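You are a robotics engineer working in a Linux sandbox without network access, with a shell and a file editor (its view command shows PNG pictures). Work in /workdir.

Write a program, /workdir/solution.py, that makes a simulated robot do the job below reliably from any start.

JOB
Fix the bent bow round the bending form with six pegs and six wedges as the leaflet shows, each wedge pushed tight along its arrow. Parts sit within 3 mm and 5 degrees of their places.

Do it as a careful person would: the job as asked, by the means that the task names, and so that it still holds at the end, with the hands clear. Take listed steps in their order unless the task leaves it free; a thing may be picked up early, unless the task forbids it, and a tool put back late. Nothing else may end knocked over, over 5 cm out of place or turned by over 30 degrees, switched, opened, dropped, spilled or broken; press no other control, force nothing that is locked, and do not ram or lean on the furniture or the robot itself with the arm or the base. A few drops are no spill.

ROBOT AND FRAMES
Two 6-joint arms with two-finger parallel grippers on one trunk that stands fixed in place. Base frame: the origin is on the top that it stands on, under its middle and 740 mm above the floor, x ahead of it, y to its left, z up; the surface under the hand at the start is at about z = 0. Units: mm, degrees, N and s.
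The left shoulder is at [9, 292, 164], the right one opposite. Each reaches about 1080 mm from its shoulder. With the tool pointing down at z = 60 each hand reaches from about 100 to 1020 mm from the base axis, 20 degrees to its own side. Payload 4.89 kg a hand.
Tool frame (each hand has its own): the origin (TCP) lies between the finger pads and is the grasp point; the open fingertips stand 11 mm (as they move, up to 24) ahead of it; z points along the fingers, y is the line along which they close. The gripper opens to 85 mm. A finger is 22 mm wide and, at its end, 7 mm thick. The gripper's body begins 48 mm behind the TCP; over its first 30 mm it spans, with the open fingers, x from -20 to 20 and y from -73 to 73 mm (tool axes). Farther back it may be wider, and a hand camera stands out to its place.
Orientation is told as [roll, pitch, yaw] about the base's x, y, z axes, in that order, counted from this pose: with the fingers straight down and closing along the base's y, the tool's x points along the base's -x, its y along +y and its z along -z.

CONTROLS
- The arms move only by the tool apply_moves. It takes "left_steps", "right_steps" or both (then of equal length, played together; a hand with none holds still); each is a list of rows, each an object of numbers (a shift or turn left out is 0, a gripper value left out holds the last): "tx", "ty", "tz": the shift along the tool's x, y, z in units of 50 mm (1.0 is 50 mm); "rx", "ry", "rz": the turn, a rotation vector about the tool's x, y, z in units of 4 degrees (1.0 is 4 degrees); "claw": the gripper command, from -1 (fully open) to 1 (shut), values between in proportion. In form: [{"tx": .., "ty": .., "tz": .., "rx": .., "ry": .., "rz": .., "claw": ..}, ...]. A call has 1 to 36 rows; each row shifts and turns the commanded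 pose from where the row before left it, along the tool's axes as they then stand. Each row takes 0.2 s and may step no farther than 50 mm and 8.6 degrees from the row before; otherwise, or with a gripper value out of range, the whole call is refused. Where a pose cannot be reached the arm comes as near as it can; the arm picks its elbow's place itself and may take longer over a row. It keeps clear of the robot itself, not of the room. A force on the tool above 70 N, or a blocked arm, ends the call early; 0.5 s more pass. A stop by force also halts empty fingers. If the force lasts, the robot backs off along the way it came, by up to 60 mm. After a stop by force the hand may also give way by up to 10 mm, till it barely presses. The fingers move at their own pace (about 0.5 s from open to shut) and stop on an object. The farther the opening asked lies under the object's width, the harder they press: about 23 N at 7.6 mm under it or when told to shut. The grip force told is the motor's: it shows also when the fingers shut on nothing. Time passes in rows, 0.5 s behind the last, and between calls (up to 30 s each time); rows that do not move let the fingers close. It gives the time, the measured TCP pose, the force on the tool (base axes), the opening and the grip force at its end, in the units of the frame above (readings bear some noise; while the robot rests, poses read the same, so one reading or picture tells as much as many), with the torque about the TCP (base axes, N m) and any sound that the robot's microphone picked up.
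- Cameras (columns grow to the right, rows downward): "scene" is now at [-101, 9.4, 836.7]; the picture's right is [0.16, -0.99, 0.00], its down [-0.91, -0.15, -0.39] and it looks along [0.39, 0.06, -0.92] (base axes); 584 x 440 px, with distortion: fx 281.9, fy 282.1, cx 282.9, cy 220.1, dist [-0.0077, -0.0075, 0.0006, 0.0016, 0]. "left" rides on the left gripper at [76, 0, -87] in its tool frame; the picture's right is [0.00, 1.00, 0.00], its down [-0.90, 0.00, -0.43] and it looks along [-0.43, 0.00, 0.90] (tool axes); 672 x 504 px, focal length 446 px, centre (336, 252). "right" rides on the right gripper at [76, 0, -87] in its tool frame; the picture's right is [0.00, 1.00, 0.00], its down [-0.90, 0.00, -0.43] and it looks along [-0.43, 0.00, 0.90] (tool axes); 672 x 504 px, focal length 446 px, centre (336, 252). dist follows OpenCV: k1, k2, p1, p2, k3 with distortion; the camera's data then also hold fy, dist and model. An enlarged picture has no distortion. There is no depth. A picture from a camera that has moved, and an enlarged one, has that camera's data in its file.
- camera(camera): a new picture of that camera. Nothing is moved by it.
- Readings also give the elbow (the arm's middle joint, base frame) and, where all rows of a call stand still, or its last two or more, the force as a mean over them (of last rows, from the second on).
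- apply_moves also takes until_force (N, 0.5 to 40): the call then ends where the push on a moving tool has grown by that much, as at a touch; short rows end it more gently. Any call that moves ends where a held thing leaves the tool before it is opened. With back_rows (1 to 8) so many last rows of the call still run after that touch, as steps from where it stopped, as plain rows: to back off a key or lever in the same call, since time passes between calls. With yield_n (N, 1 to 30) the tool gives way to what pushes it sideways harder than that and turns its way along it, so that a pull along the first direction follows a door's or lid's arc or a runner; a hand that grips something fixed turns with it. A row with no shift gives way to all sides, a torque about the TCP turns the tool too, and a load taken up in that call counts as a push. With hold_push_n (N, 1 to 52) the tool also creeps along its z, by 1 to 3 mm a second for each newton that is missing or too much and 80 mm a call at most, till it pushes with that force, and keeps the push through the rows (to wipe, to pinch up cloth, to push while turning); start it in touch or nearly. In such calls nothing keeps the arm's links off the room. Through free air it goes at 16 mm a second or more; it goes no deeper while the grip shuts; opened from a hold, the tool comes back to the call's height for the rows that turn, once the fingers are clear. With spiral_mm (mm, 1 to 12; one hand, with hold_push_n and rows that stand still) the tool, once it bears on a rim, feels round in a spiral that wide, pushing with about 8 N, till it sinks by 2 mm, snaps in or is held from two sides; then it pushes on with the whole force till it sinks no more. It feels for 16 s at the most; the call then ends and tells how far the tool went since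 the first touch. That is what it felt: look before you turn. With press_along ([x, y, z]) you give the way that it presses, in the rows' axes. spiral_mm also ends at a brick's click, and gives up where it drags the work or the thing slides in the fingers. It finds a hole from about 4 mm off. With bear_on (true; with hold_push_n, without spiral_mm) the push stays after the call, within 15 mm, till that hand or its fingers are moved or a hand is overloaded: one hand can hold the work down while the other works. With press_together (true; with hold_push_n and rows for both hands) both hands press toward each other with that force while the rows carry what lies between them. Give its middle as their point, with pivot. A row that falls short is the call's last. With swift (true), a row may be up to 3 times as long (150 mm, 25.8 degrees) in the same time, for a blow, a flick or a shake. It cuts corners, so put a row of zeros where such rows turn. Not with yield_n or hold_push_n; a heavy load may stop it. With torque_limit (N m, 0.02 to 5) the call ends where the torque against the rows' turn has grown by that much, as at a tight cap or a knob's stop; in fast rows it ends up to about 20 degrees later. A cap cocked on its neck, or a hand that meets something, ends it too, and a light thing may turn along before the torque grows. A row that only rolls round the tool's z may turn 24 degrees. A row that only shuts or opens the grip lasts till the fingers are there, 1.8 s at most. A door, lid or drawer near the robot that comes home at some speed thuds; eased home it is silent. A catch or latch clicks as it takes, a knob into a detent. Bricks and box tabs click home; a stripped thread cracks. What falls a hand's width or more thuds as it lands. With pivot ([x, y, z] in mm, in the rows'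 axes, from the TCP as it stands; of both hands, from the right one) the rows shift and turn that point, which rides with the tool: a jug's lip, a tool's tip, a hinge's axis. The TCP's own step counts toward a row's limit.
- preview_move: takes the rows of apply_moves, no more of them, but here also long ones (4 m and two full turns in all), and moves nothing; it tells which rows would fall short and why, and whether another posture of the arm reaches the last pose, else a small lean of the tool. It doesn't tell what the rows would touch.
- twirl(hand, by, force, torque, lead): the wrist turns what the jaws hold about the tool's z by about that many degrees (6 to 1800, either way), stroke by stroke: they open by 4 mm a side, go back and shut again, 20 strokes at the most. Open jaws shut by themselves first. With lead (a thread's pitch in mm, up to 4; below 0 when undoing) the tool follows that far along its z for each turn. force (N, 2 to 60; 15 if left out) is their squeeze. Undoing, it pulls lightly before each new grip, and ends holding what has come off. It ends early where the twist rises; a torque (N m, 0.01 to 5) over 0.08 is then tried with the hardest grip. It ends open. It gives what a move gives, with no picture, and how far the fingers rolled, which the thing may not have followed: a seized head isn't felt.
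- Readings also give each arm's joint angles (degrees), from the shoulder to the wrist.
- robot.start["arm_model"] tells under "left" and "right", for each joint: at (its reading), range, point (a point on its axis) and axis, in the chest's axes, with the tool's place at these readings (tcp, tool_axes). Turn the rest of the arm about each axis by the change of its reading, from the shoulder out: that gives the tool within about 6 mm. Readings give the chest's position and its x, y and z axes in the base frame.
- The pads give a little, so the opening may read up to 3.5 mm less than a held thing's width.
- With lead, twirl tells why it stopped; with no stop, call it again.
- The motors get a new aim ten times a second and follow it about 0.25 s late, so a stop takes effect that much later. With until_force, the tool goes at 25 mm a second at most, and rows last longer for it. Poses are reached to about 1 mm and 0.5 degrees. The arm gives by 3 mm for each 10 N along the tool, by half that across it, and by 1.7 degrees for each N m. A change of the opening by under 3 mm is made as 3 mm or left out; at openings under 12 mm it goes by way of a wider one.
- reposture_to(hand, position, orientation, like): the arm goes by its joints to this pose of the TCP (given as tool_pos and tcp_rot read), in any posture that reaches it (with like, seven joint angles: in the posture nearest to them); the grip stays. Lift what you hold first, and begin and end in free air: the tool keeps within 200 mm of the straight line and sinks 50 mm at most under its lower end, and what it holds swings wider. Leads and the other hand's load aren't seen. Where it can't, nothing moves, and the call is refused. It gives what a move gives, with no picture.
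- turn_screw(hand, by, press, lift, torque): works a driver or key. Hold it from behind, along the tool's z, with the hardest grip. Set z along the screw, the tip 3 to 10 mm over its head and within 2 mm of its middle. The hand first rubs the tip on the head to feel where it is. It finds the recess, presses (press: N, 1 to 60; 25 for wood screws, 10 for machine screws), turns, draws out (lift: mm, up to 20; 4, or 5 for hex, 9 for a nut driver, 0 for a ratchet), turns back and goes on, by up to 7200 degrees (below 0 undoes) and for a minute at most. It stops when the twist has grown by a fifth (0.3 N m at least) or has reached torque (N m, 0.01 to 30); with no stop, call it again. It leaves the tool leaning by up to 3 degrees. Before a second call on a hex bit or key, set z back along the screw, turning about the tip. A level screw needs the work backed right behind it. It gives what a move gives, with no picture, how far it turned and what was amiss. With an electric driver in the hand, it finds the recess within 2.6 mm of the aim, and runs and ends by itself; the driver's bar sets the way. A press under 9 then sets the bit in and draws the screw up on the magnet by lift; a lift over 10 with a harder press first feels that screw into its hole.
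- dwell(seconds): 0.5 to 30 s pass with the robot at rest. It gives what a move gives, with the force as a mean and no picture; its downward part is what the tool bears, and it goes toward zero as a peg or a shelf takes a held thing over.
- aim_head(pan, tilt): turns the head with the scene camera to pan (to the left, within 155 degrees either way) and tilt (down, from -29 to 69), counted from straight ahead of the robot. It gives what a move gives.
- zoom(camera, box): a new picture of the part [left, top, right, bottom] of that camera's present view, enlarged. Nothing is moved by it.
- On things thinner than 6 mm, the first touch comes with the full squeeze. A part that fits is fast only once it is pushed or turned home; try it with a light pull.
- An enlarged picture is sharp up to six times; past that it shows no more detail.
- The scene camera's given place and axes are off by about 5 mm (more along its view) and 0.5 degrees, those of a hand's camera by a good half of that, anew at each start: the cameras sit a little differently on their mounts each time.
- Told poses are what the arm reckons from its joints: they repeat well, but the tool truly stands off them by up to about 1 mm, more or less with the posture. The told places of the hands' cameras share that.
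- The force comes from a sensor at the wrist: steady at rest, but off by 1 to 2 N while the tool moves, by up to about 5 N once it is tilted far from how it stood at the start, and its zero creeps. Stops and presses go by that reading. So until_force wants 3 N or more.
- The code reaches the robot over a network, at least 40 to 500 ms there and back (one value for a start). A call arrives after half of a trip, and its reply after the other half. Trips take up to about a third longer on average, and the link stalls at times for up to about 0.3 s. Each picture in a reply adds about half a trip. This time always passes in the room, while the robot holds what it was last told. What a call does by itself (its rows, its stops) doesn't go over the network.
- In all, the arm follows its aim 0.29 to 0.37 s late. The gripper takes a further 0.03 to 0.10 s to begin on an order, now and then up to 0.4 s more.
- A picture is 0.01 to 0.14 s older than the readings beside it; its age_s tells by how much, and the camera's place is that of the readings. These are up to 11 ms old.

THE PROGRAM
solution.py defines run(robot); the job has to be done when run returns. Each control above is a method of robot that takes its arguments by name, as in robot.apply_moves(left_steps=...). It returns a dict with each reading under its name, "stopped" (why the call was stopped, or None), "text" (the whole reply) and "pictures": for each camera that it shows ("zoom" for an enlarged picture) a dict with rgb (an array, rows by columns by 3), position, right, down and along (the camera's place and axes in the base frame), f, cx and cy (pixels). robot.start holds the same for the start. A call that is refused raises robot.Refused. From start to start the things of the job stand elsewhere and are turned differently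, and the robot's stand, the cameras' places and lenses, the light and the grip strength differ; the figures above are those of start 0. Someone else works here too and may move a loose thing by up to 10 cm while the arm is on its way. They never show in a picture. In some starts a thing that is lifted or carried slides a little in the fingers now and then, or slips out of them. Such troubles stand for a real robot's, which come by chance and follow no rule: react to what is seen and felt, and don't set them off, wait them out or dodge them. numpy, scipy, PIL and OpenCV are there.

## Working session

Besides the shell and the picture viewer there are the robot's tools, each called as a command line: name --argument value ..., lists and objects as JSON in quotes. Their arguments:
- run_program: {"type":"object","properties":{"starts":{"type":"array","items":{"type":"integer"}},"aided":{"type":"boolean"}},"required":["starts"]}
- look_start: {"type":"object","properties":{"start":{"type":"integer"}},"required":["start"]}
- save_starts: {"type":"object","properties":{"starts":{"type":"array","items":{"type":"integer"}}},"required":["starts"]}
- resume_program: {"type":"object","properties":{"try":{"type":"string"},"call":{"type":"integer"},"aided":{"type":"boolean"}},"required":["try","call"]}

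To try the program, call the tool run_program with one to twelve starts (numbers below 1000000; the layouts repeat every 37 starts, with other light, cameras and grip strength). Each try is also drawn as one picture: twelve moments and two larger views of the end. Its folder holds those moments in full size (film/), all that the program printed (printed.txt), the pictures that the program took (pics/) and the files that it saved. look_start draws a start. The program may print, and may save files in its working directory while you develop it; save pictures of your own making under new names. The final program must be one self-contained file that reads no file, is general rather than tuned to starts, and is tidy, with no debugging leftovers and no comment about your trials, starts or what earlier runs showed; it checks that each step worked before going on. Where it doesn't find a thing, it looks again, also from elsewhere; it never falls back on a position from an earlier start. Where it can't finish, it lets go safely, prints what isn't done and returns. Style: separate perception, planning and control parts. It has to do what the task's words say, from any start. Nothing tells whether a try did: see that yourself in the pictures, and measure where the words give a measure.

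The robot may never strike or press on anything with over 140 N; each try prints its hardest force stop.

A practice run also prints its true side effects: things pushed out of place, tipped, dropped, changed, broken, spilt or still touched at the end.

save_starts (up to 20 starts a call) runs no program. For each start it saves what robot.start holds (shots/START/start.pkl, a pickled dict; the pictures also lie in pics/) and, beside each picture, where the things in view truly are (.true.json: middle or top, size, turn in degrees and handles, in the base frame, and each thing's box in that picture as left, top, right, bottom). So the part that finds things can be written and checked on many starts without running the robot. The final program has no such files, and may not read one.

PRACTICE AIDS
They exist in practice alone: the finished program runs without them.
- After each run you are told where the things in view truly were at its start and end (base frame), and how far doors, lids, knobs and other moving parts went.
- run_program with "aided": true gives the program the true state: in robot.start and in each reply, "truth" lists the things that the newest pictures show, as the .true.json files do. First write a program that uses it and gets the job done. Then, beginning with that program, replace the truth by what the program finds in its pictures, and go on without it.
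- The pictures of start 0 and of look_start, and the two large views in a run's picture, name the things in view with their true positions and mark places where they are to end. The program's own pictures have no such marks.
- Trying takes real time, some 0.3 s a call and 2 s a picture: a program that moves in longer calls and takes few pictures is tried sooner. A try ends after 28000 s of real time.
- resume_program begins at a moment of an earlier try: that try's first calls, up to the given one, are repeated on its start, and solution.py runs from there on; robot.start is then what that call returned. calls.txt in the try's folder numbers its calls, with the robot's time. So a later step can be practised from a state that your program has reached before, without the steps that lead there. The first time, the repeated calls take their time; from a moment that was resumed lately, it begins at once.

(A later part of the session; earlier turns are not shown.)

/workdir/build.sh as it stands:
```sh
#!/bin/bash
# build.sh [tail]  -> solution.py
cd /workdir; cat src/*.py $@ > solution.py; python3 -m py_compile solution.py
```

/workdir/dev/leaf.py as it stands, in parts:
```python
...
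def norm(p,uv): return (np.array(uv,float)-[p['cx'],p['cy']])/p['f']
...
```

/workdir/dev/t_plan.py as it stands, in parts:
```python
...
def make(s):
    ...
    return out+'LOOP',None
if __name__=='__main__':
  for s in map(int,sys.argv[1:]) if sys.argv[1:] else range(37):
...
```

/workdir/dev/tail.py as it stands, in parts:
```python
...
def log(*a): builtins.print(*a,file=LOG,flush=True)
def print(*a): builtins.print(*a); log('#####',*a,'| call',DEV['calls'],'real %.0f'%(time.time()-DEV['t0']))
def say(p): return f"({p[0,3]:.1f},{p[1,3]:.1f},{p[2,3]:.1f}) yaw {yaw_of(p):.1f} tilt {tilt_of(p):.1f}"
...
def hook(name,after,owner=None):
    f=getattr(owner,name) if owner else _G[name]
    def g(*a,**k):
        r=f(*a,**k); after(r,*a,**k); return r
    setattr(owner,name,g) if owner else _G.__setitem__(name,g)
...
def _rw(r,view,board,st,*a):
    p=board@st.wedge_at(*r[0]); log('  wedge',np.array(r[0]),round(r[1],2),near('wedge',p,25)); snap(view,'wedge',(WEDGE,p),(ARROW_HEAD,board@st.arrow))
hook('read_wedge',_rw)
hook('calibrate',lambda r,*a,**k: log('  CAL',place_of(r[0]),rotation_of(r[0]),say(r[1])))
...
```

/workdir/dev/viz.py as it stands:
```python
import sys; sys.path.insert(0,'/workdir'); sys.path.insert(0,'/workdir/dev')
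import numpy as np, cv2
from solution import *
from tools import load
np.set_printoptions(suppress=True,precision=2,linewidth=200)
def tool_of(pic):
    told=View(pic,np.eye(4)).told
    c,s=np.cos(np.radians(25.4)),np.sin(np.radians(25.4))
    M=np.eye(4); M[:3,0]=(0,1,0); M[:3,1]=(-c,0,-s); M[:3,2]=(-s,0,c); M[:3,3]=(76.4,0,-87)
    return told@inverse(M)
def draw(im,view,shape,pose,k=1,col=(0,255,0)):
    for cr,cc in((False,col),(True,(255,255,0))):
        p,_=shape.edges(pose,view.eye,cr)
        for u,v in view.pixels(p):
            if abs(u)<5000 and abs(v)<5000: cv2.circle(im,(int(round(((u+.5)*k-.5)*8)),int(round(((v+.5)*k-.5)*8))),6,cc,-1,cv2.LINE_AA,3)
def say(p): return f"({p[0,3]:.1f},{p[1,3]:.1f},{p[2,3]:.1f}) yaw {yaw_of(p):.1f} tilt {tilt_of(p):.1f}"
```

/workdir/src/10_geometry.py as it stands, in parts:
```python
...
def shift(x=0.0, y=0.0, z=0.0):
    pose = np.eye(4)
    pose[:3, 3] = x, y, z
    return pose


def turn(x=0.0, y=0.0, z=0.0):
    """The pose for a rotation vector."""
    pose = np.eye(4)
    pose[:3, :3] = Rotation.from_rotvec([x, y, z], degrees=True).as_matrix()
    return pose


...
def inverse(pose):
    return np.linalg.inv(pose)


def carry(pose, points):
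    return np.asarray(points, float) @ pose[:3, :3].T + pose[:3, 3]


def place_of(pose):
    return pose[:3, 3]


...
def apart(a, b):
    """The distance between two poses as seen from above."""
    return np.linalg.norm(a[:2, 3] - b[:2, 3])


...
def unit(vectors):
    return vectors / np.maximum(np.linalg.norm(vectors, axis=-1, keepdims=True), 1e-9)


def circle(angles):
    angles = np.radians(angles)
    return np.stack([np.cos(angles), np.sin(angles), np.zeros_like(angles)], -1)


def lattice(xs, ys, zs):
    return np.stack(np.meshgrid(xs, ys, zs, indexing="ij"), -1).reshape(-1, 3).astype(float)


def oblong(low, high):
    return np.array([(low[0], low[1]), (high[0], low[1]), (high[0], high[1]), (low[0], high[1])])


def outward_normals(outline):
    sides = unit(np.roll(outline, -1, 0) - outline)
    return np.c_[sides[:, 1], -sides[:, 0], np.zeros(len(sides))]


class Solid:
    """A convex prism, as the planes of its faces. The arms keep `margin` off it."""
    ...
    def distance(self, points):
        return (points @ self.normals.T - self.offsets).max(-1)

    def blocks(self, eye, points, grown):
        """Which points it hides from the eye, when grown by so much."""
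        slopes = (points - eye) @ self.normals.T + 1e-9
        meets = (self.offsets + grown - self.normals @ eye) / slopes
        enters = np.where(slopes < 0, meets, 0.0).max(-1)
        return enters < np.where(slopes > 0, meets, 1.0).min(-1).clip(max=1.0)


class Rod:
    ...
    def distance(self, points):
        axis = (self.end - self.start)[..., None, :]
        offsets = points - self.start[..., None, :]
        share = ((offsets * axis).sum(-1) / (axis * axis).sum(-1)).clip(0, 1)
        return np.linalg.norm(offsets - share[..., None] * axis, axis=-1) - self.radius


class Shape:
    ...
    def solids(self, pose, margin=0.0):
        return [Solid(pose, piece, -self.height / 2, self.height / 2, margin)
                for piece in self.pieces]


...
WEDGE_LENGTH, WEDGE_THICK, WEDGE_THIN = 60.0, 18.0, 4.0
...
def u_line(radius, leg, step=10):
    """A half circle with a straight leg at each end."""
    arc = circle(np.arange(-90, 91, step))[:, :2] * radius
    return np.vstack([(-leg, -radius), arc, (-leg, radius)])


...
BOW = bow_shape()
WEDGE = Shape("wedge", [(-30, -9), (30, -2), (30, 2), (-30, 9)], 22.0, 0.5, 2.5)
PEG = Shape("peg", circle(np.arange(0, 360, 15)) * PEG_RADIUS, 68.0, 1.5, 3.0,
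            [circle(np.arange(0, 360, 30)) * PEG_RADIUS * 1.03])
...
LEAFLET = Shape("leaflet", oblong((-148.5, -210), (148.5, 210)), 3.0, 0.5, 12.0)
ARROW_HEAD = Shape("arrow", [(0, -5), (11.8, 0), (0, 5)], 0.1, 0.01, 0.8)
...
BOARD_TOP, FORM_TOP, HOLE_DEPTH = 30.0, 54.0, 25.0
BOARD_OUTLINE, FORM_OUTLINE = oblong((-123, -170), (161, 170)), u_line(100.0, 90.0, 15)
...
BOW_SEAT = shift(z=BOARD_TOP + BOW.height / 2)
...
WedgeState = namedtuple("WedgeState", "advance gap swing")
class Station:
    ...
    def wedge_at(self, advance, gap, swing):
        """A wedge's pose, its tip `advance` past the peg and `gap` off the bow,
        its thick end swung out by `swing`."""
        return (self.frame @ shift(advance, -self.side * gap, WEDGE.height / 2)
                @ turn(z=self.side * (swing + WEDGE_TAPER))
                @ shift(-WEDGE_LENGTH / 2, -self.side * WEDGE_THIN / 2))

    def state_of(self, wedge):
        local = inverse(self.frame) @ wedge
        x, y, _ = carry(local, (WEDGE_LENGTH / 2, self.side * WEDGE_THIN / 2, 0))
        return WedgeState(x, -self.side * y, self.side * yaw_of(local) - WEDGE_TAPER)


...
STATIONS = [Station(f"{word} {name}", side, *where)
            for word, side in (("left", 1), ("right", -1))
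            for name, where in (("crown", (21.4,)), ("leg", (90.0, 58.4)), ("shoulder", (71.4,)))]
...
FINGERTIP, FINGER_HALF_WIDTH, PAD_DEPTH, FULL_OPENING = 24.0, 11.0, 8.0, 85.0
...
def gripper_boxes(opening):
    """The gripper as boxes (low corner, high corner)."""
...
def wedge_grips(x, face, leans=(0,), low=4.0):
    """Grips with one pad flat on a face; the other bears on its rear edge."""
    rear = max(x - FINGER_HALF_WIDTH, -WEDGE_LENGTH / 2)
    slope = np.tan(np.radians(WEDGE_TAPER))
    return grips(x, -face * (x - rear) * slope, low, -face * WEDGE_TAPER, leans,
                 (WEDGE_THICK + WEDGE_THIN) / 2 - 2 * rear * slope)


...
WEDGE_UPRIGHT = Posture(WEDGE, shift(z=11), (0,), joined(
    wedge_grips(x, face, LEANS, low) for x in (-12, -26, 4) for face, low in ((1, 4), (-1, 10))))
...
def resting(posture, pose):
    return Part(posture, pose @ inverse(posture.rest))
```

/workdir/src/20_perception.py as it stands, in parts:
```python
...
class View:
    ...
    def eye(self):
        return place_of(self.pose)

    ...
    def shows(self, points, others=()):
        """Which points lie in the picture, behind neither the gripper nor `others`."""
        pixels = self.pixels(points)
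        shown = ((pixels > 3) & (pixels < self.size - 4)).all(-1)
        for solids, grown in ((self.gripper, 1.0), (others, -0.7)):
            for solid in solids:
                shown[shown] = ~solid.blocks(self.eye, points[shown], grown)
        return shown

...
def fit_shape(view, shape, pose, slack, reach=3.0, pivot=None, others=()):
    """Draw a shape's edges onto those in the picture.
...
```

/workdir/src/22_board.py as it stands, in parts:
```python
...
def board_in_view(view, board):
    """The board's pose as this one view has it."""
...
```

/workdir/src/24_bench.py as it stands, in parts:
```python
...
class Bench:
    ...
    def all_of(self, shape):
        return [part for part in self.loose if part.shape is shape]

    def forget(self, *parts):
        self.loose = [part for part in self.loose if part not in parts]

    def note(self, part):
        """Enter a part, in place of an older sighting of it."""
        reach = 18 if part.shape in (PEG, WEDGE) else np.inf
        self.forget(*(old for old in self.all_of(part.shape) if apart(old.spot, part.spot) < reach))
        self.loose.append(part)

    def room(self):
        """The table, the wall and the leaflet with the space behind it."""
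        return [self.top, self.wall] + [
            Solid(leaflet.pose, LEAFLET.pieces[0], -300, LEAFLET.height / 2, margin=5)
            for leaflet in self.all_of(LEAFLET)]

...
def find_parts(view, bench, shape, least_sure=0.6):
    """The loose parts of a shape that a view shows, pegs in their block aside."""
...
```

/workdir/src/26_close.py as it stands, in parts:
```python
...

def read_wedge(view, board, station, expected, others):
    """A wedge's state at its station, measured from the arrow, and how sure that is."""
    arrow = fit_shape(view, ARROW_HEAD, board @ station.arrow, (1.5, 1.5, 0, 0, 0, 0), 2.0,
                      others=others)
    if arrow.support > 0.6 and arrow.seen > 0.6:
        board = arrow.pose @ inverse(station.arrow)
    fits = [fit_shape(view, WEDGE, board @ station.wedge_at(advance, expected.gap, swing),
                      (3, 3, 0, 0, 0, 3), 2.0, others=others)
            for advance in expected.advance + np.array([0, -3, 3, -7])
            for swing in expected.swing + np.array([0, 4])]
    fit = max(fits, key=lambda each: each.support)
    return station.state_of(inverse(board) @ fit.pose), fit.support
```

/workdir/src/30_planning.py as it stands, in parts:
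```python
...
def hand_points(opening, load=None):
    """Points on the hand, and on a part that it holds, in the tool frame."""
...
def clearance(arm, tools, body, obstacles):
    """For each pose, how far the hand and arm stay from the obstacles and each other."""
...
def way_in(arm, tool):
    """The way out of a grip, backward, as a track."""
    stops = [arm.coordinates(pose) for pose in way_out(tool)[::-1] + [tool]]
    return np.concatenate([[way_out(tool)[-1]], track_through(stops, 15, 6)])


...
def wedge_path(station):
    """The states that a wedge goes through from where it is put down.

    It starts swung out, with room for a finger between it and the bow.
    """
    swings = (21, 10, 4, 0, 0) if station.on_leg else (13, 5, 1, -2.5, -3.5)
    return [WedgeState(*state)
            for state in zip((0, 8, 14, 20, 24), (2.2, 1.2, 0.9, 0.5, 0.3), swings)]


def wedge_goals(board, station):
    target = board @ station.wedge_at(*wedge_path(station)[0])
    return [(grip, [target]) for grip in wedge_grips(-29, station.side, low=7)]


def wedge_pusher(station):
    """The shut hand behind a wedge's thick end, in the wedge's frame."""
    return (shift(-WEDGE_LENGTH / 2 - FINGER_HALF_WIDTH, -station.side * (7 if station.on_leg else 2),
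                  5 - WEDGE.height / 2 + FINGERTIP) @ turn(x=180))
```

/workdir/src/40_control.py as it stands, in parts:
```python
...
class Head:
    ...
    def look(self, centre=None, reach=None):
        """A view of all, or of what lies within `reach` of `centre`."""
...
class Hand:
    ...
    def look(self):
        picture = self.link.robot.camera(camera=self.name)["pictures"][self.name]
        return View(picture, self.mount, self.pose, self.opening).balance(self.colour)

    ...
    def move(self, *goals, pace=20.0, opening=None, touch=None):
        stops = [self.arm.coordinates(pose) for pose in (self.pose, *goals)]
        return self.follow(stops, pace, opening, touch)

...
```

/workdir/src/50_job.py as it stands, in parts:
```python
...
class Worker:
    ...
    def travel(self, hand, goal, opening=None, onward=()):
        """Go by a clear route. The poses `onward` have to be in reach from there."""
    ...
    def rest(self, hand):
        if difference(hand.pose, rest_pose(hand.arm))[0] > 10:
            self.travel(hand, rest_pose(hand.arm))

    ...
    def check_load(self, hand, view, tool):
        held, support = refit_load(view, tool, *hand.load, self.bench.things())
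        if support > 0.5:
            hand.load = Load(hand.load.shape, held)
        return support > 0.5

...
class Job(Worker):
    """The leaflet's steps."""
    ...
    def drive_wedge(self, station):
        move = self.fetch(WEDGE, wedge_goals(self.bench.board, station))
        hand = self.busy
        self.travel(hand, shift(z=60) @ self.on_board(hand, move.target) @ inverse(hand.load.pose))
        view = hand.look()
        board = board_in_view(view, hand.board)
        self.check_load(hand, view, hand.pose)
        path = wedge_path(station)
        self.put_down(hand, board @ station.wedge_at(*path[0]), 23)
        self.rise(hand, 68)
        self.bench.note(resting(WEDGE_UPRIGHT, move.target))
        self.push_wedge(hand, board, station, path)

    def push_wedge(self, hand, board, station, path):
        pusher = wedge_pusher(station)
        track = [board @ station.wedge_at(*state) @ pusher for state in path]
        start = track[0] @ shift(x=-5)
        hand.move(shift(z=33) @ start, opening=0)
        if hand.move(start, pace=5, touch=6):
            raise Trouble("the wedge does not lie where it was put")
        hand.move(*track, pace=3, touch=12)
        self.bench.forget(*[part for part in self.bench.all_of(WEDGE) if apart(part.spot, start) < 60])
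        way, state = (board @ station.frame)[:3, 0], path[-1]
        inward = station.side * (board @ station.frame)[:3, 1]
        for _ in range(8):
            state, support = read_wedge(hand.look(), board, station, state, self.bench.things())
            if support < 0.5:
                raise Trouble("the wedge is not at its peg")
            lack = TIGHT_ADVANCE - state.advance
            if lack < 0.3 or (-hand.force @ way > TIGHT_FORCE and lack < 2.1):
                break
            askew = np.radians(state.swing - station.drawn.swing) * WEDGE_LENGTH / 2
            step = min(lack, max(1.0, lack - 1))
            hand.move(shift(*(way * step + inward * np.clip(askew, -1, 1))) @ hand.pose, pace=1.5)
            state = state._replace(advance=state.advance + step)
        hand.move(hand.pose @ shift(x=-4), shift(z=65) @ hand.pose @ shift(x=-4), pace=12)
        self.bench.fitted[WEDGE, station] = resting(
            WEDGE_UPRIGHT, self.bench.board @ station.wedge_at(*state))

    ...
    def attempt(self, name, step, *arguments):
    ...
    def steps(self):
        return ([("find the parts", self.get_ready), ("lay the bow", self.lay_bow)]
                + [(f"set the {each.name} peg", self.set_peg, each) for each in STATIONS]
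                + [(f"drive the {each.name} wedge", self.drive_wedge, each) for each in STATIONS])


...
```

View /tmp/m.png

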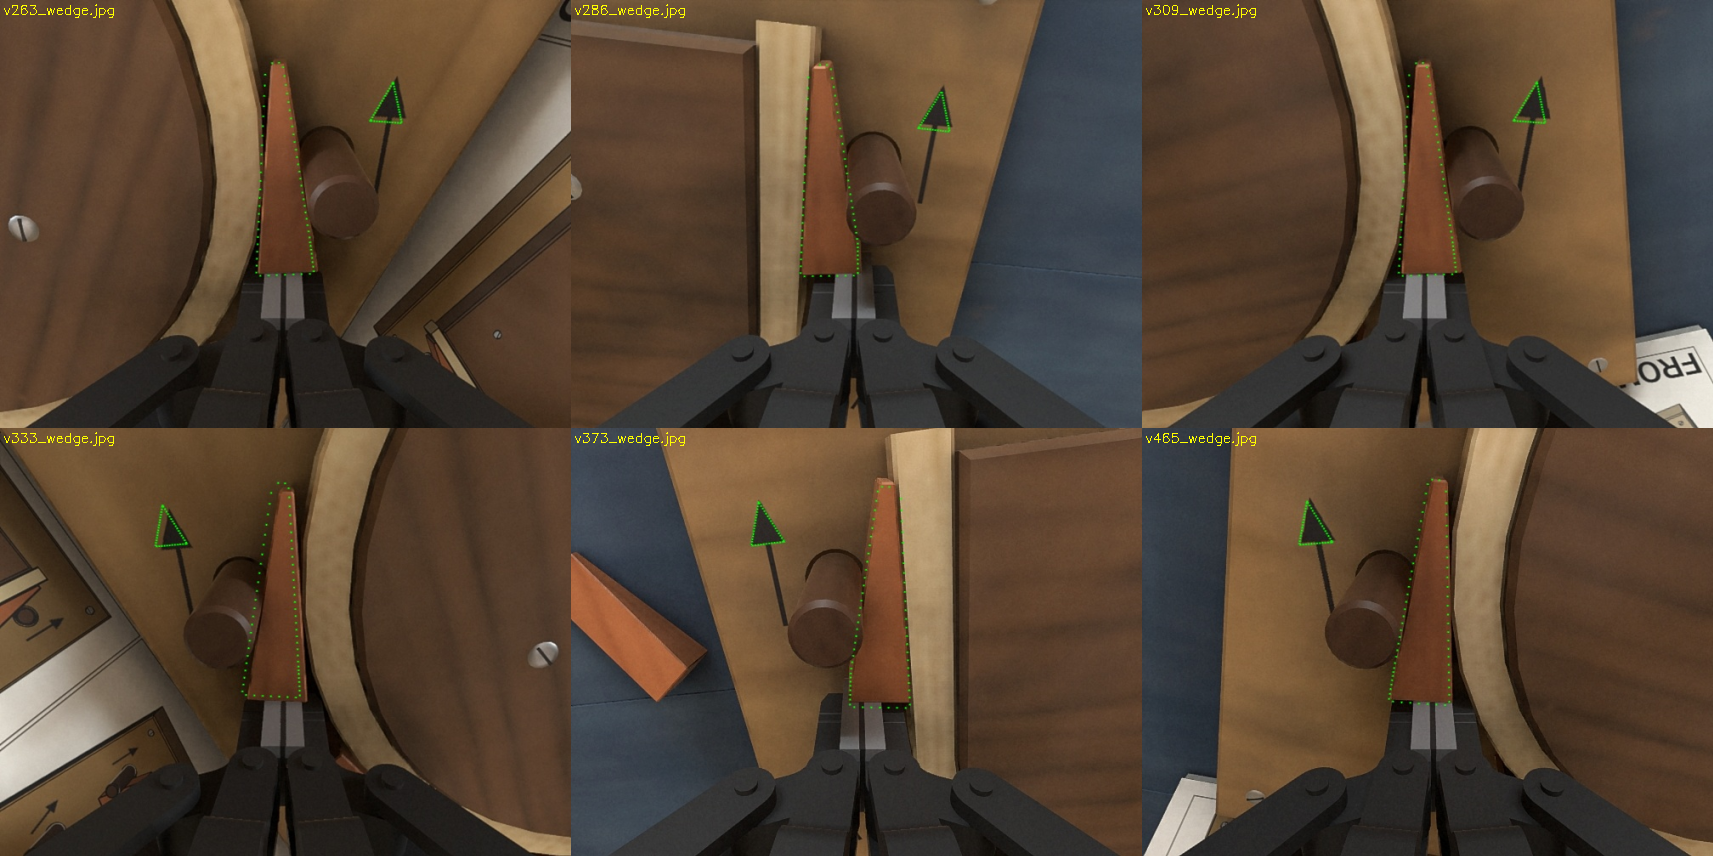

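```bash
cd /workdir && cat > dev/t_push.py <<'E'
from viz import *
def dense(opening):
    return np.vstack([lattice(*(np.linspace(a,b,int(np.ceil((b-a)/(1.5 if lo[2]>-20 else 5)))+1) for a,b in zip(lo,hi))) for lo,hi in gripper_boxes(opening)])
things={'bow':BOW.solids(BOW_SEAT),'form':[Solid(np.eye(4),FORM_OUTLINE,0,FORM_TOP)]}
for st in STATIONS: things['peg '+st.name]=PEG.solids(st.peg)
def gaps(pts): 
    d={k:min(s.distance(pts).min() for s in v) for k,v in things.items()}
    return ' '.join(f'{k}:{v:.1f}' for k,v in d.items() if v<6)
for st in STATIONS:
    print(st.name); path=wedge_path(st); w0=st.wedge_at(*path[0])
    print('  wedge down',gaps(carry(w0,WEDGE.points)))
    for g,_ in wedge_goals(np.eye(4),st):
        tool=w0@inverse(WEDGE_UPRIGHT.rest)@g.pose
        print('  hand down',gaps(carry(tool,dense(23))))
    p=wedge_pusher(st)
    print('  start',gaps(carry(w0@p@shift(x=-5),dense(0))))
    for s in path+[WedgeState(28,0.3,path[-1].swing)]:
        print('  ',tuple(s),'hand',gaps(carry(st.wedge_at(*s)@p,dense(0))),'| wedge',gaps(carry(st.wedge_at(*s),WEDGE.points)))
    things['wedge '+st.name]=WEDGE.solids(st.wedge_at(27.5,0.7*(not st.on_leg),st.drawn.swing))
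E
python3 dev/t_push.py
```

```text
left crown
  wedge down bow:3.2 peg left crown:2.8
  hand down peg right crown:4.2
  hand down peg right crown:4.2
  start peg right crown:2.2
   (0, 2.2, 13) hand peg right crown:2.2 | wedge bow:3.2 peg left crown:2.8
   (8, 1.2, 5) hand peg right crown:2.0 | wedge bow:2.3 peg left crown:2.0
   (14, 0.9, 1) hand  | wedge bow:1.9 peg left crown:1.6
   (20, 0.5, -2.5) hand bow:2.0 | wedge bow:-0.1 peg left crown:2.1
   (24, 0.3, -3.5) hand bow:0.2 | wedge bow:-0.5 peg left crown:1.8
   (28, 0.3, -3.5) hand bow:-0.8 | wedge bow:-0.5 peg left crown:1.4
left leg
  wedge down bow:2.2 peg left leg:1.5
  hand down bow:3.7
  hand down bow:3.7
  start peg left shoulder:2.0
   (0, 2.2, 21) hand peg left shoulder:2.0 | wedge bow:2.2 peg left leg:1.5
   (8, 1.2, 10) hand  | wedge bow:1.2 peg left leg:0.9
   (14, 0.9, 4) hand  | wedge bow:0.9 peg left leg:0.9
   (20, 0.5, 0) hand bow:2.5 | wedge bow:0.5 peg left leg:1.1
   (24, 0.3, 0) hand bow:2.3 | wedge bow:0.3 peg left leg:0.4
   (28, 0.3, 0) hand bow:2.3 | wedge bow:0.3 peg left leg:-0.5
left shoulder
  wedge down bow:2.9 peg left shoulder:2.7
  hand down 
  hand down 
  start 
   (0, 2.2, 13) hand  | wedge bow:2.9 peg left shoulder:2.7
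   (8, 1.2, 5) hand  | wedge bow:1.4 peg left shoulder:2.1
   (14, 0.9, 1) hand  | wedge bow:1.2 peg left shoulder:1.8
   (20, 0.5, -2.5) hand bow:3.1 | wedge bow:0.2 peg left shoulder:1.9
   (24, 0.3, -3.5) hand bow:0.6 | wedge bow:-0.5 peg left shoulder:2.0
   (28, 0.3, -3.5) hand bow:-0.7 | wedge bow:-0.5 peg left shoulder:1.2
right crown
  wedge down bow:3.2 peg right crown:2.8
  hand down peg left crown:4.2 wedge left crown:-1.8
  hand down peg left crown:4.2 wedge left crown:-1.8
  start peg left crown:2.2
   (0, 2.2, 13) hand peg left crown:2.2 | wedge bow:3.2 peg right crown:2.8
   (8, 1.2, 5) hand peg left crown:2.0 wedge left crown:2.5 | wedge bow:2.3 peg right crown:2.0
   (14, 0.9, 1) hand wedge left crown:-1.0 | wedge bow:1.9 peg right crown:1.6
   (20, 0.5, -2.5) hand bow:2.0 wedge left crown:-2.6 | wedge bow:-0.1 peg right crown:2.1
   (24, 0.3, -3.5) hand bow:0.2 wedge left crown:-1.1 | wedge bow:-0.5 peg right crown:1.8
   (28, 0.3, -3.5) hand bow:-0.8 wedge left crown:1.6 | wedge bow:-0.5 peg right crown:1.4
right leg
  wedge down bow:2.2 peg right leg:1.5
  hand down bow:3.7
  hand down bow:3.7
  start peg right shoulder:2.0
   (0, 2.2, 21) hand peg right shoulder:2.0 | wedge bow:2.2 peg right leg:1.5
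   (8, 1.2, 10) hand  | wedge bow:1.2 peg right leg:0.9
   (14, 0.9, 4) hand  | wedge bow:0.9 peg right leg:0.9
   (20, 0.5, 0) hand bow:2.5 | wedge bow:0.5 peg right leg:1.1
   (24, 0.3, 0) hand bow:2.3 | wedge bow:0.3 peg right leg:0.4
   (28, 0.3, 0) hand bow:2.3 | wedge bow:0.3 peg right leg:-0.5
right shoulder
  wedge down bow:2.9 peg right shoulder:2.7
  hand down 
  hand down 
  start 
   (0, 2.2, 13) hand  | wedge bow:2.9 peg right shoulder:2.7
   (8, 1.2, 5) hand  | wedge bow:1.4 peg right shoulder:2.1
   (14, 0.9, 1) hand  | wedge bow:1.2 peg right shoulder:1.8
   (20, 0.5, -2.5) hand bow:3.1 | wedge bow:0.2 peg right shoulder:1.9
   (24, 0.3, -3.5) hand bow:0.6 | wedge bow:-0.5 peg right shoulder:2.0
   (28, 0.3, -3.5) hand bow:-0.7 | wedge bow:-0.5 peg right shoulder:1.2
```

```bash
cd /workdir && cat > dev/t_push2.py <<'E'
from viz import *
import itertools
def pdist(A,B):
    def one(A,B):
        e=np.roll(B,-1,0)-B; d=A[:,None]-B; s=((d*e).sum(-1)/(e*e).sum(-1)).clip(0,1); return np.linalg.norm(d-s[...,None]*e,axis=-1).min()
    def sep(A,B):
        n=outward_normals(B)[:,:2]; n=n*np.sign((n*(B-B.mean(0))).sum(1))[:,None]
        return ((A[:,None]-B)*n).sum(-1).min(0).max()
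    s=max(sep(A,B),sep(B,A))
    return s if s<0 else min(one(A,B),one(B,A))
def flat(pose,o): return carry(pose,np.c_[o[:,:2],np.zeros(len(o))])[:,:2]
def boxes(tool,opening):
    return [(flat(tool,oblong(lo,hi)),tool[2,3]-hi[2]) for lo,hi in gripper_boxes(opening)]
def world(st):
    W={'bow':[(flat(BOW_SEAT,p),50) for p in [np.stack(q) for q in zip(u_line(114.2,95)[:-1],u_line(114.2,95)[1:],u_line(100.2,95)[1:],u_line(100.2,95)[:-1])]]}
    for s in STATIONS: W['P'+s.name]=[(flat(s.peg,circle(np.arange(0,360,20))*8),73)]
    for s in STATIONS[:STATIONS.index(st)]: W['W'+s.name]=[(flat(s.wedge_at(27.5,0.7*(not s.on_leg),s.drawn.swing),WEDGE.pieces[0]),52)]
    return W
def gaps(bs,W):
    return {k:min([pdist(a,b) for a,z in bs for b,top in v if z<top+0.5 and np.linalg.norm(a.mean(0)-b.mean(0))<90]+[99]) for k,v in W.items()}
def fmt(d): return ' '.join(f'{k}:{v:.1f}' for k,v in d.items() if v<7)
def wg(st,s,W): return gaps([(flat(st.wedge_at(*s),WEDGE.pieces[0]),30)],W)
if __name__=='__main__':
    st=STATIONS[3]; W=world(st)
    print('put down')
    for adv,swing,gap in itertools.product((-2,0,3,6),(13,17,21,25),(2,)):
        w=st.wedge_at(adv,gap,swing)
        print(adv,swing,'wedge',fmt(wg(st,(adv,gap,swing),W)),*['| '+fmt(gaps(boxes(w@inverse(WEDGE_UPRIGHT.rest)@wedge_grips(x,st.side,low=7)[0].pose,23),W)) for x in(-29,-24)])
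    print('feasible swings')
    for adv in(6,10,14,18,22,25,27):
        print(adv,[(sw,round(min(wg(st,(adv,g,sw),W)['P'+st.name] for g in [next(g for g in np.arange(-3,9,.1) if wg(st,(adv,g,sw),W)['bow']>0)]),1)) for sw in(-5,-1.4,3,6,9,12,16,20)])
    print('pusher')
    for adv,gap,swing in((6,1,16),(10,0.5,12),(14,0,9),(18,-.5,6),(22,-.7,3),(25,0,0),(27.5,.7,-1.4)):
        for low in(5,16.8):
            row=[]
            for off,yaw in((2,0),(5,0),(8,0),(2,10),(2,20),(5,20)):
                tool=st.wedge_at(adv,gap,swing)@shift(-30,-st.side*(9 if yaw else 0),low-11+24)@turn(z=st.side*yaw)@shift(-11,-st.side*(off-(9 if yaw else 0)))@turn(x=180)
                g=gaps(boxes(tool,0),W); k=min(g,key=g.get); row.append(f'{off},{yaw}: {g[k]:4.1f} {k[:3]}')
            print(adv,low,' | '.join(row))
E
python3 dev/t_push2.py
```

```text
put down
-2 13 wedge bow:2.1 Pright crown:4.0 | Wleft crown:-3.5 | bow:5.3 Wleft crown:-3.5
-2 17 wedge bow:2.1 Pright crown:3.5 | Wleft crown:0.9 | Wleft crown:0.9
-2 21 wedge bow:2.1 Pright crown:3.0 | Wleft crown:5.2 | Wleft crown:5.2
-2 25 wedge bow:2.1 Pright crown:2.4 |  | 
0 13 wedge bow:2.2 Pright crown:3.1 | Wleft crown:-3.0 | bow:4.4 Wleft crown:-2.3
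0 17 wedge bow:2.2 Pright crown:2.5 | Wleft crown:1.5 | Wleft crown:1.5
0 21 wedge bow:2.2 Pright crown:1.8 | Wleft crown:5.9 | Wleft crown:5.9
0 25 wedge bow:2.2 Pright crown:1.1 |  | 
3 13 wedge bow:2.4 Pright crown:1.7 | bow:6.2 Wleft crown:-2.3 | bow:3.2 Wleft crown:-0.3
3 17 wedge bow:2.4 Pright crown:1.0 | Wleft crown:2.4 | bow:6.3 Wleft crown:3.2
3 21 wedge bow:2.4 Pright crown:0.2 | Wleft crown:7.0 | 
3 25 wedge bow:2.4 Pright crown:-0.7 |  | 
6 13 wedge bow:2.6 Pright crown:0.4 | bow:4.9 Wleft crown:-0.8 | bow:2.4 Wleft crown:1.7
6 17 wedge bow:2.6 Pright crown:-0.5 | Wleft crown:3.3 | bow:5.5 Wleft crown:5.2
6 21 wedge bow:2.6 Pright crown:-1.5 |  | 
6 25 wedge bow:2.6 Pright crown:-2.6 |  | 
feasible swings
6 [(-5, np.float64(5.0)), (-1.4, np.float64(4.9)), (3, np.float64(4.7)), (6, np.float64(4.2)), (9, np.float64(3.5)), (12, np.float64(2.9)), (16, np.float64(1.9)), (20, np.float64(0.8))]
10 [(-5, np.float64(4.1)), (-1.4, np.float64(4.0)), (3, np.float64(3.8)), (6, np.float64(3.1)), (9, np.float64(2.3)), (12, np.float64(1.4)), (16, np.float64(0.2)), (20, np.float64(-1.1))]
14 [(-5, np.float64(3.1)), (-1.4, np.float64(3.1)), (3, np.float64(2.9)), (6, np.float64(2.0)), (9, np.float64(1.0)), (12, np.float64(-0.1)), (16, np.float64(-1.5)), (20, np.float64(-3.2))]
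18 [(-5, np.float64(2.3)), (-1.4, np.float64(2.2)), (3, np.float64(2.0)), (6, np.float64(1.0)), (9, np.float64(-0.2)), (12, np.float64(-1.4)), (16, np.float64(-3.1)), (20, np.float64(-4.9))]
22 [(-5, np.float64(1.3)), (-1.4, np.float64(1.3)), (3, np.float64(1.1)), (6, np.float64(0.1)), (9, np.float64(-1.2)), (12, np.float64(-2.3)), (16, np.float64(-4.2)), (20, np.float64(-6.4))]
25 [(-5, np.float64(0.7)), (-1.4, np.float64(0.5)), (3, np.float64(0.3)), (6, np.float64(-0.6)), (9, np.float64(-1.8)), (12, np.float64(-3.1)), (16, np.float64(-5.2)), (20, np.float64(-7.5))]
27 [(-5, np.float64(0.2)), (-1.4, np.float64(0.1)), (3, np.float64(-0.2)), (6, np.float64(-1.1)), (9, np.float64(-2.3)), (12, np.float64(-3.8)), (16, np.float64(-6.2)), (20, np.float64(-8.6))]
pusher
6 5 2,0: 15.6 Wle | 5,0: 18.6 Wle | 8,0: 21.6 Wle | 2,10: 16.4 Wle | 2,20: 16.9 Wle | 5,20: 19.8 Wle
6 16.8 2,0: 22.6 Wle | 5,0: 25.6 Wle | 8,0: 28.6 Wle | 2,10: 23.4 Wle | 2,20: 23.7 Wle | 5,20: 26.6 Wle
10 5 2,0: 11.7 Wle | 5,0: 14.7 Wle | 8,0: 17.7 Wle | 2,10: 13.5 Wle | 2,20: 14.2 Wle | 5,20: 17.2 Wle
10 16.8 2,0: 18.7 Wle | 5,0: 21.7 Wle | 8,0: 24.7 Wle | 2,10: 20.5 Wle | 2,20: 21.2 Wle | 5,20: 24.2 Wle
14 5 2,0:  8.4 Wle | 5,0: 11.4 Wle | 8,0: 14.4 Wle | 2,10: 11.1 Wle | 2,20: 12.9 Wle | 5,20: 15.9 Wle
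14 16.8 2,0: 15.4 Wle | 5,0: 18.4 Wle | 8,0: 21.4 Wle | 2,10: 18.1 Wle | 2,20: 19.9 Wle | 5,20: 22.9 Wle
18 5 2,0:  4.8 Wle | 5,0:  7.7 Wle | 8,0: 10.7 Wle | 2,10:  8.3 Wle | 2,20: 11.0 Wle | 5,20: 14.0 Wle
18 16.8 2,0: 11.7 Wle | 5,0: 14.7 Wle | 8,0: 17.7 Wle | 2,10: 15.3 Wle | 2,20: 18.0 Wle | 5,20: 21.0 Wle
22 5 2,0:  3.7 Wle | 5,0:  6.3 Wle | 8,0:  8.8 Wle | 2,10:  5.5 Wle | 2,20:  9.0 Wle | 5,20: 12.0 Wle
22 16.8 2,0:  9.6 Wle | 5,0: 12.2 Wle | 8,0: 14.9 Wle | 2,10: 12.4 Wle | 2,20: 15.4 bow | 5,20: 17.5 bow
25 5 2,0:  3.0 Wle | 5,0:  5.4 Wle | 8,0:  7.9 Wle | 2,10:  4.4 Wle | 2,20:  6.8 Wle | 5,20:  9.2 bow
25 16.8 2,0:  8.7 Wle | 5,0: 11.1 Wle | 8,0: 13.6 Wle | 2,10: 10.6 bow | 2,20: 12.1 bow | 5,20: 14.3 bow
27.5 5 2,0:  1.5 bow | 5,0:  4.3 bow | 8,0:  7.1 bow | 2,10:  3.2 bow | 2,20:  5.4 bow | 5,20:  7.6 bow
27.5 16.8 2,0:  8.0 bow | 5,0: 10.8 bow | 8,0: 13.6 bow | 2,10:  9.1 bow | 2,20: 10.6 bow | 5,20: 12.8 bow
```

```bash
cd /workdir && python3 - <<'E'
def sub(f,a,b,n=1):
    s=open(f).read(); assert s.count(a)>=1,(f,a); open(f,'w').write(s.replace(a,b) if n==0 else s.replace(a,b,n))
f='src/30_planning.py'
s=open(f).read(); a=s.index('    swings = (21, 10'); b=s.index('def wedge_goals')
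s=s[:a]+'''    if station.on_leg:
        states = (0, 2.0, 21), (8, 1.0, 10), (14, 0.8, 4), (20, 0.5, 0), (24, 0.3, 0)
    else:
        states = (1, 1.8, 18), (10, 0.7, 10), (16, 0.3, 5), (21, 0.2, 1), (24, 0.8, -2)
    return [WedgeState(*state) for state in states]


'''+s[b:]
a=s.index('    return (shift(-WEDGE_LENGTH / 2 - FINGER_HALF_WIDTH')
s=s[:a]+'''    outward = -station.side * (7 if station.on_leg else 5)
    behind = -WEDGE_LENGTH / 2 - FINGER_HALF_WIDTH
    return shift(behind, outward, FINGERTIP + 5 - WEDGE.height / 2) @ turn(x=180)


'''
open(f,'w').write(s)
sub('src/20_perception.py','''        for solids, grown in ((self.gripper, 1.0), (others, -0.7)):
            for solid in solids:
                shown[shown] = ~solid.blocks(self.eye, points[shown], grown)
''','''        nearer = points + 5 * unit(self.eye - points)  # a finger may touch them
        for solids, ends, grown in ((self.gripper, nearer, 1.0), (others, points, -0.7)):
            for solid in solids:
                shown[shown] = ~solid.blocks(self.eye, ends[shown], grown)
''')
E
./build.sh; cat dev/t_leaf.py; cat > dev/t_push3.py <<'E'
from t_push2 import *
for st in STATIONS[3:]:
    W=world(st); path=wedge_path(st); w0=st.wedge_at(*path[0]); p=wedge_pusher(st)
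    print(st.name,'down',fmt(gaps(boxes(w0@inverse(WEDGE_UPRIGHT.rest)@wedge_goals(np.eye(4),st)[0][0].pose,23),W)),'| start',fmt(gaps(boxes(w0@p@shift(x=-4),0),W)))
    for s in path+[(28,0.8*(not st.on_leg),st.drawn.swing)]: print('  ',tuple(s),'hand',fmt(gaps(boxes(st.wedge_at(*s)@p,0),W)),'| wedge',fmt(wg(st,s,W)))
from t_plan import make
for s in range(37):
    bench,A,v=make(s); bench.forget(*bench.all_of(LEAFLET)); L=find_parts(v,bench,LEAFLET,0.3)
    if not L: print(s,'no leaflet'); continue
    bench.note(L[0]); line=f'{s} leaf {say(inverse(bench.board)@L[0].spot)} '
    for st in STATIONS[0],STATIONS[3]:
        for arm in A:
            tools=[t[0]@inverse(WEDGE_UPRIGHT.rest)@g.pose for g,t in wedge_goals(bench.board,st)]
            push=bench.board@st.wedge_at(*wedge_path(st)[0])@wedge_pusher(st)@shift(x=-4)
            line+=' | '+' '.join(f'{clearance(arm,way_in(arm,t),hand_points(o),bench.room()[1:]).min():.0f}' for t,o in zip(tools+[push],(23,23,0)))
    print(line)
E
cd /workdir && python3 dev/t_push3.py
```

```text
from viz import *
import pickle,json
for s in range(0,37,1):
    st=pickle.load(open(f'shots/{s}/start.pkl','rb')); v=View(st['pictures']['scene'],np.eye(4)); v.balance(table_colour([v]))
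    b=find_board(v,(350,0),250,np.arange(-20,21,2))
    T=[t for t in json.load(open(f'shots/{s}/pics/000_scene.true.json'))['things'] if t['name']=='leaflet'][0]
    p,sc=sweep(v,LEAFLET,LEAFLET_LEAN,carry(b,(280,0,0)),120,10,np.arange(-8,9,4))
    f=fit_shape(v,LEAFLET,p,(15,15,0,0,0,5),10)
    print(s,say(b),'| leaf',say(f.pose),np.round(f[1:],2),round(sc,2),'true',T['centre'][:2],T['yaw'],'d',(f.pose[:2,3]-T['centre'][:2]).round(),'rel',(f.pose[:2,3]-b[:2,3]).round())
right crown down Wleft crown:2.7 | start 
   (1, 1.8, 18) hand  | wedge bow:2.1 Pright crown:2.0
   (10, 0.7, 10) hand  | wedge bow:1.5 Pright crown:0.6
   (16, 0.3, 5) hand Wleft crown:6.6 | wedge bow:1.5 Pright crown:0.5
   (21, 0.2, 1) hand Wleft crown:4.0 | wedge bow:0.6 Pright crown:0.8
   (24, 0.8, -2) hand bow:4.8 Wleft crown:3.2 | wedge bow:-0.1 Pright crown:0.9
   (28, 0.8, -1.4) hand bow:4.3 Wleft crown:6.5 | wedge bow:0.1 Pright crown:-0.2
right leg down bow:3.5 | start 
   (0, 2.0, 21) hand  | wedge bow:2.0 Pright leg:1.8
   (8, 1.0, 10) hand  | wedge bow:1.0 Pright leg:1.2
   (14, 0.8, 4) hand bow:7.0 | wedge bow:0.8 Pright leg:1.0
   (20, 0.5, 0) hand bow:2.5 | wedge bow:0.5 Pright leg:1.1
   (24, 0.3, 0) hand bow:2.3 | wedge bow:0.3 Pright leg:0.4
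   (28, 0.0, 0.0) hand bow:2.0 | wedge bow:0.0 Pright leg:-0.2
right shoulder down  | start 
   (1, 1.8, 18) hand  | wedge bow:2.1 Pright shoulder:2.0
   (10, 0.7, 10) hand  | wedge bow:1.5 Pright shoulder:0.6
   (16, 0.3, 5) hand  | wedge bow:1.5 Pright shoulder:0.6
   (21, 0.2, 1) hand  | wedge bow:0.6 Pright shoulder:0.8
   (24, 0.8, -2) hand bow:4.8 | wedge bow:-0.1 Pright shoulder:0.9
   (28, 0.8, -1.4) hand bow:4.3 | wedge bow:0.1 Pright shoulder:-0.2
0 leaf (258.1,27.7,-0.0) yaw -1.0 tilt 0.0  | 17 15 7 | 17 15 7 | 16 16 6 | 16 16 6
1 leaf (266.8,24.8,0.0) yaw 1.5 tilt 0.0  | 24 24 15 | 24 24 15 | 26 23 16 | 26 23 16
2 leaf (273.8,3.3,0.0) yaw 0.8 tilt 0.0  | 30 30 21 | 30 30 21 | 31 30 22 | 31 30 22
3 leaf (264.2,10.4,-0.0) yaw 2.7 tilt 0.0  | 21 21 12 | 21 21 12 | 24 20 14 | 24 20 14
4 leaf (266.6,37.4,0.0) yaw -0.4 tilt 0.0  | 24 23 15 | 24 23 15 | 24 24 14 | 24 24 14
5 leaf (266.5,4.1,0.0) yaw 2.1 tilt 0.0  | 23 23 14 | 23 23 14 | 25 22 16 | 25 22 16
6 leaf (266.0,51.6,-0.0) yaw 2.3 tilt 0.0  | 24 24 15 | 24 24 15 | 27 23 17 | 27 23 17
7 leaf (278.4,7.7,0.0) yaw 4.9 tilt 0.0  | 33 33 24 | 33 33 24 | 37 31 28 | 37 31 28
8 leaf (266.3,0.2,0.0) yaw -1.4 tilt 0.0  | 25 23 15 | 25 23 15 | 23 23 14 | 23 23 14
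9 leaf (263.7,-64.0,-0.0) yaw 0.8 tilt 0.0  | 20 20 11 | 20 20 11 | 21 20 12 | 21 20 12
10 leaf (270.3,7.8,-0.0) yaw 1.1 tilt 0.0  | 27 27 18 | 27 27 18 | 28 26 19 | 28 26 19
11 leaf (267.0,1.5,-0.0) yaw -0.4 tilt 0.0  | 25 24 15 | 25 24 15 | 24 24 15 | 24 24 15
12 leaf (257.5,-33.0,0.0) yaw 1.3 tilt 0.0  | 15 15 6 | 15 15 6 | 16 14 7 | 16 14 7
13 leaf (254.1,18.5,-0.0) yaw 3.0 tilt 0.0  | 12 12 3 | 12 12 3 | 15 11 6 | 15 11 6
14 leaf (258.6,13.5,0.0) yaw -1.3 tilt 0.0  | 17 15 8 | 17 15 8 | 16 16 7 | 16 16 7
15 leaf (266.9,6.6,-0.0) yaw 1.3 tilt 0.0  | 24 24 15 | 24 24 15 | 25 23 16 | 25 23 16
16 leaf (387.2,36.5,0.0) yaw 6.2 tilt 0.0  | 131 131 122 | 131 131 122 | 137 129 128 | 137 129 128
17 leaf (287.2,-7.1,-0.0) yaw 1.3 tilt 0.0  | 42 42 32 | 42 42 32 | 43 41 34 | 43 41 34
18 leaf (268.5,3.5,-0.0) yaw -1.5 tilt 0.0  | 26 24 17 | 26 24 17 | 25 25 16 | 25 25 16
19 leaf (267.5,6.2,-0.0) yaw 0.1 tilt 0.0  | 25 25 16 | 25 25 16 | 25 25 16 | 25 25 16
20 leaf (264.1,-17.4,0.0) yaw 1.2 tilt 0.0  | 21 21 12 | 21 21 12 | 22 20 13 | 22 20 13
21 leaf (275.6,-27.5,0.0) yaw -1.1 tilt 0.0  | 33 32 24 | 33 32 24 | 32 32 23 | 32 32 23
22 leaf (232.3,7.9,-0.0) yaw 0.2 tilt 0.0  | -7 -7 -16 | -7 -7 -16 | -6 -7 -15 | -6 -7 -15
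23 leaf (261.4,0.2,-0.0) yaw 1.8 tilt 0.0  | 19 19 9 | 19 19 9 | 20 18 11 | 20 18 11
24 leaf (272.7,-12.1,-0.0) yaw 1.1 tilt 0.0  | 29 29 20 | 29 29 20 | 30 28 21 | 30 28 21
25 leaf (255.1,9.1,-0.0) yaw 0.7 tilt 0.0  | 14 14 4 | 14 14 4 | 14 13 5 | 14 13 5
26 leaf (270.5,50.9,-0.0) yaw -0.9 tilt 0.0  | 27 26 18 | 27 26 18 | 26 26 17 | 26 26 17
27 leaf (263.1,-26.8,-0.0) yaw 1.0 tilt 0.0  | 20 20 11 | 20 20 11 | 21 20 12 | 21 20 12
28 leaf (258.5,12.4,0.0) yaw 1.3 tilt 0.0  | 16 16 7 | 16 16 7 | 18 16 8 | 18 16 8
29 leaf (264.6,55.3,0.0) yaw 1.9 tilt 0.0  | 23 23 14 | 23 23 14 | 25 22 16 | 25 22 16
30 leaf (263.8,94.0,0.0) yaw 1.2 tilt 0.0  | 23 23 14 | 23 23 14 | 24 22 15 | 24 22 15
31 leaf (258.2,33.2,0.0) yaw 3.7 tilt 0.0  | 17 17 8 | 17 17 8 | 20 15 11 | 20 15 11
32 leaf (257.9,48.7,-0.0) yaw 0.2 tilt 0.0  | 16 16 7 | 16 16 7 | 17 16 7 | 17 16 7
33 leaf (263.6,-1.0,-0.0) yaw 3.5 tilt 0.0  | 20 20 11 | 20 20 11 | 23 18 14 | 23 18 14
34 leaf (269.1,-18.7,-0.0) yaw 1.3 tilt 0.0  | 25 25 16 | 25 25 16 | 27 25 17 | 27 -inf 17
35 leaf (259.3,9.9,-0.0) yaw -0.8 tilt 0.0  | 18 17 9 | 18 17 9 | 17 17 8 | 17 17 8
36 leaf (270.5,33.1,-0.0) yaw 1.2 tilt 0.0  | 28 28 18 | 28 28 18 | 29 27 19 | 29 27 19
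```

```bash
cd /workdir && python3 - <<'E'
def sub(f,a,b,n=1):
    s=open(f).read(); assert s.count(a)>=1,(f,a); open(f,'w').write(s.replace(a,b) if n==0 else s.replace(a,b,n))
sub('src/30_planning.py','''    return [(grip, [target]) for grip in wedge_grips(-29, station.side, low=7)]''','''    return [(wedge_grips(-29, station.side, low=7)[0], [target])]''')
f='src/26_close.py'
s=open(f).read(); a=s.index('def read_wedge')
s=s[:a]+'''def board_at_arrow(view, board, station, others):
    """The board's pose, shifted to where a view has a station's arrow."""
    arrow = fit_shape(view, ARROW_HEAD, board @ station.arrow, (1.5, 1.5, 0, 0, 0, 0), 2.5,
                      others=others)
    if arrow.weakest > 0.5 and arrow.seen > 0.8:
        return arrow.pose @ inverse(station.arrow)
    return board


def read_wedge(view, board, station, expected, others):
    """A wedge's state at its station, measured from the arrow, and how sure that is."""
    board = board_at_arrow(view, board, station, others)
    fits = [fit_shape(view, WEDGE, board @ station.wedge_at(advance, expected.gap, swing),
                      (3, 3, 0, 0, 0, 3), 2.0, others=others)
            for advance in expected.advance + np.array([0, -2, 2, -5, 5, -9])
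            for swing in expected.swing + np.array([0, 4])]
    fit = max(fits, key=lambda each: each.support + 0.3 * each.weakest)
    return station.state_of(inverse(board) @ fit.pose), fit.support


'''
open(f,'w').write(s)
sub('src/50_job.py','board = board_in_view(view, hand.board)\n        self.check_load(hand, view, hand.pose)','board = board_at_arrow(view, hand.board, station, self.bench.things())\n        self.check_load(hand, view, hand.pose)')
sub('src/50_job.py','start = track[0] @ shift(x=-5)','start = track[0] @ shift(x=-4)')
sub('dev/tail.py',"    p=board@st.wedge_at(*r[0]);","    board=_baa(view,board,st,a[1]); p=board@st.wedge_at(*r[0]);")
sub('dev/tail.py',"hook('read_wedge',_rw)","hook('read_wedge',_rw); _baa=board_at_arrow\nhook('board_at_arrow',lambda r,v,b,*a: log('  arrow',(r-b)[:2,3]))")
E
cat > dev/x_tight.py <<'E'

def inspect(job,hand,stations):
    for st in stations:
        old=job.bench.fitted[WEDGE,st]; s0=st.state_of(inverse(job.bench.board)@old.pose)
        job.travel(hand,shift(z=48)@hand.board@st.wedge_at(*st.drawn)@wedge_pusher(st)@shift(x=-10),opening=0)
        s,sup=read_wedge(hand.look(),hand.board,st,s0,job.bench.things(but=old))
        log('INSPECT',st.name,job.link.reading['t'],np.array(s),round(sup,2))
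def push_wedge(self,hand,board,station,path):
    pusher = wedge_pusher(station)
    track = [board @ station.wedge_at(*state) @ pusher for state in path]
    start = track[0] @ shift(x=-4)
    hand.move(shift(z=33) @ start, opening=0)
    hand.move(start, pace=5, touch=6)
    hand.move(*track, pace=3, touch=12)
    self.bench.forget(*[part for part in self.bench.all_of(WEDGE) if apart(part.spot, start) < 60])
    way, state = (board @ station.frame)[:3, 0], path[-1]
    inward = station.side * (board @ station.frame)[:3, 1]
    f0=hand.force; limit=(3,5,8,3,3,2)[STATIONS.index(station)]
    for _ in range(14):
        state, support = read_wedge(hand.look(), board, station, state, self.bench.things())
        F=(f0-hand.force)@way; log('PUSH',station.name,self.link.reading['t'],np.array(state),'F %.1f'%F,'tool %.2f'%(place_of(inverse(board@station.frame)@hand.pose)[0]+71))
        if F>limit: break
        askew = np.radians(state.swing - station.drawn.swing) * WEDGE_LENGTH / 2
        step=max(0.8,26-state.advance)
        hand.move(shift(*(way * step + inward * np.clip(askew, -1, 1))) @ hand.pose, pace=1.5)
        state = state._replace(advance=state.advance + step)
    hand.move(hand.pose @ shift(x=-3))
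    state, support = read_wedge(hand.look(), board, station, state, self.bench.things()); log('PUSH off',self.link.reading['t'],np.array(state))
    hand.move(shift(z=65) @ hand.pose, pace=12)
    self.bench.fitted[WEDGE, station] = resting(WEDGE_UPRIGHT, self.bench.board @ station.wedge_at(*state))
    inspect(self,hand,STATIONS[:STATIONS.index(station)+1])
Job.push_wedge=push_wedge
def main(robot):
    job=Job(robot)
    for s in job.steps():
        if not job.attempt(*s): return
    for k in range(3):
        for _ in range(2): robot.dwell(seconds=30)
        inspect(job,job.busy,STATIONS)
    for h in job.hands: job.rest(h)
E
./build.sh dev/tail.py dev/x_tight.py
```

```text
(no output)
```

run_program --starts '[14]' --aided true

```text
start 14: the program ran to its end; ended at 1084 s after 599 calls; force stops 0; side effects: none; picture: runs/017_start14/film.png
truly, at the start (base frame, mm): bent oak bow middle [346.0, 435.0, 10.0], turned -62.0 degrees; walnut peg middle [483.0, -225.0, 40.0], turned -111.0 degrees; cherry wedge middle [284.0, -227.0, 11.0], turned 145.0 degrees; walnut peg middle [465.0, -272.0, 40.0], turned -111.0 degrees; cherry wedge middle [358.0, -350.0, 11.0], turned 96.0 degrees; walnut peg middle [447.0, -318.0, 40.0], turned -111.0 degrees; cherry wedge middle [199.0, -182.0, 11.0], turned 21.0 degrees; walnut peg middle [530.0, -243.0, 40.0], turned -111.0 degrees; cherry wedge middle [144.0, 39.0, 11.0], turned 159.0 degrees; walnut peg middle [512.0, -290.0, 40.0], turned -111.0 degrees; cherry wedge middle [303.0, -431.0, 11.0], turned -91.0 degrees; walnut peg middle [494.0, -336.0, 40.0], turned -111.0 degrees; cherry wedge middle [167.0, -20.0, 11.0], turned -178.0 degrees; leaflet middle [620.0, 60.0, 133.0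], turned -92.0 degrees; peg block middle [488.0, -281.0, 13.0], turned -111.0 degrees
truly, at the end (base frame, mm): bent oak bow middle [361.0, 45.0, 40.0], turned -90.0 degrees; walnut peg middle [476.0, -4.0, 39.0], turned -112.0 degrees; cherry wedge middle [464.0, 88.0, 41.0], turned 117.0 degrees; walnut peg middle [394.0, 171.0, 39.0], turned -130.0 degrees; cherry wedge middle [464.0, 2.0, 41.0], turned -115.0 degrees; walnut peg middle [476.0, 94.0, 39.0], turned -130.0 degrees; cherry wedge middle [296.0, 165.0, 41.0], turned -173.0 degrees; walnut peg middle [394.0, -81.0, 39.0], turned -116.0 degrees; cherry wedge middle [294.0, -75.0, 41.0], turned 173.0 degrees; walnut peg middle [294.0, -88.0, 39.0], turned -111.0 degrees; cherry wedge middle [391.0, -68.0, 41.0], turned -166.0 degrees; walnut peg middle [294.0, 178.0, 39.0], turned -136.0 degrees; cherry wedge middle [391.0, 158.0, 41.0], turned 166.0 degrees
done: find the parts
lay the bow: the bow slipped out of the fingers
done: lay the bow
done: set the left crown peg
done: set the left leg peg
done: set the left shoulder peg
done: set the right crown peg
done: set the right leg peg
done: set the right shoulder peg
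done: drive the left crown wedge
drive the left leg wedge: the wedge was missed
done: drive the left leg wedge
done: drive the left shoulder wedge
done: drive the right crown wedge
done: drive the right leg wedge
drive the right shoulder wedge: the wedge was missed
drive the right shoulder wedge: no wedge can be reached
done: drive the right shoulder wedge
```

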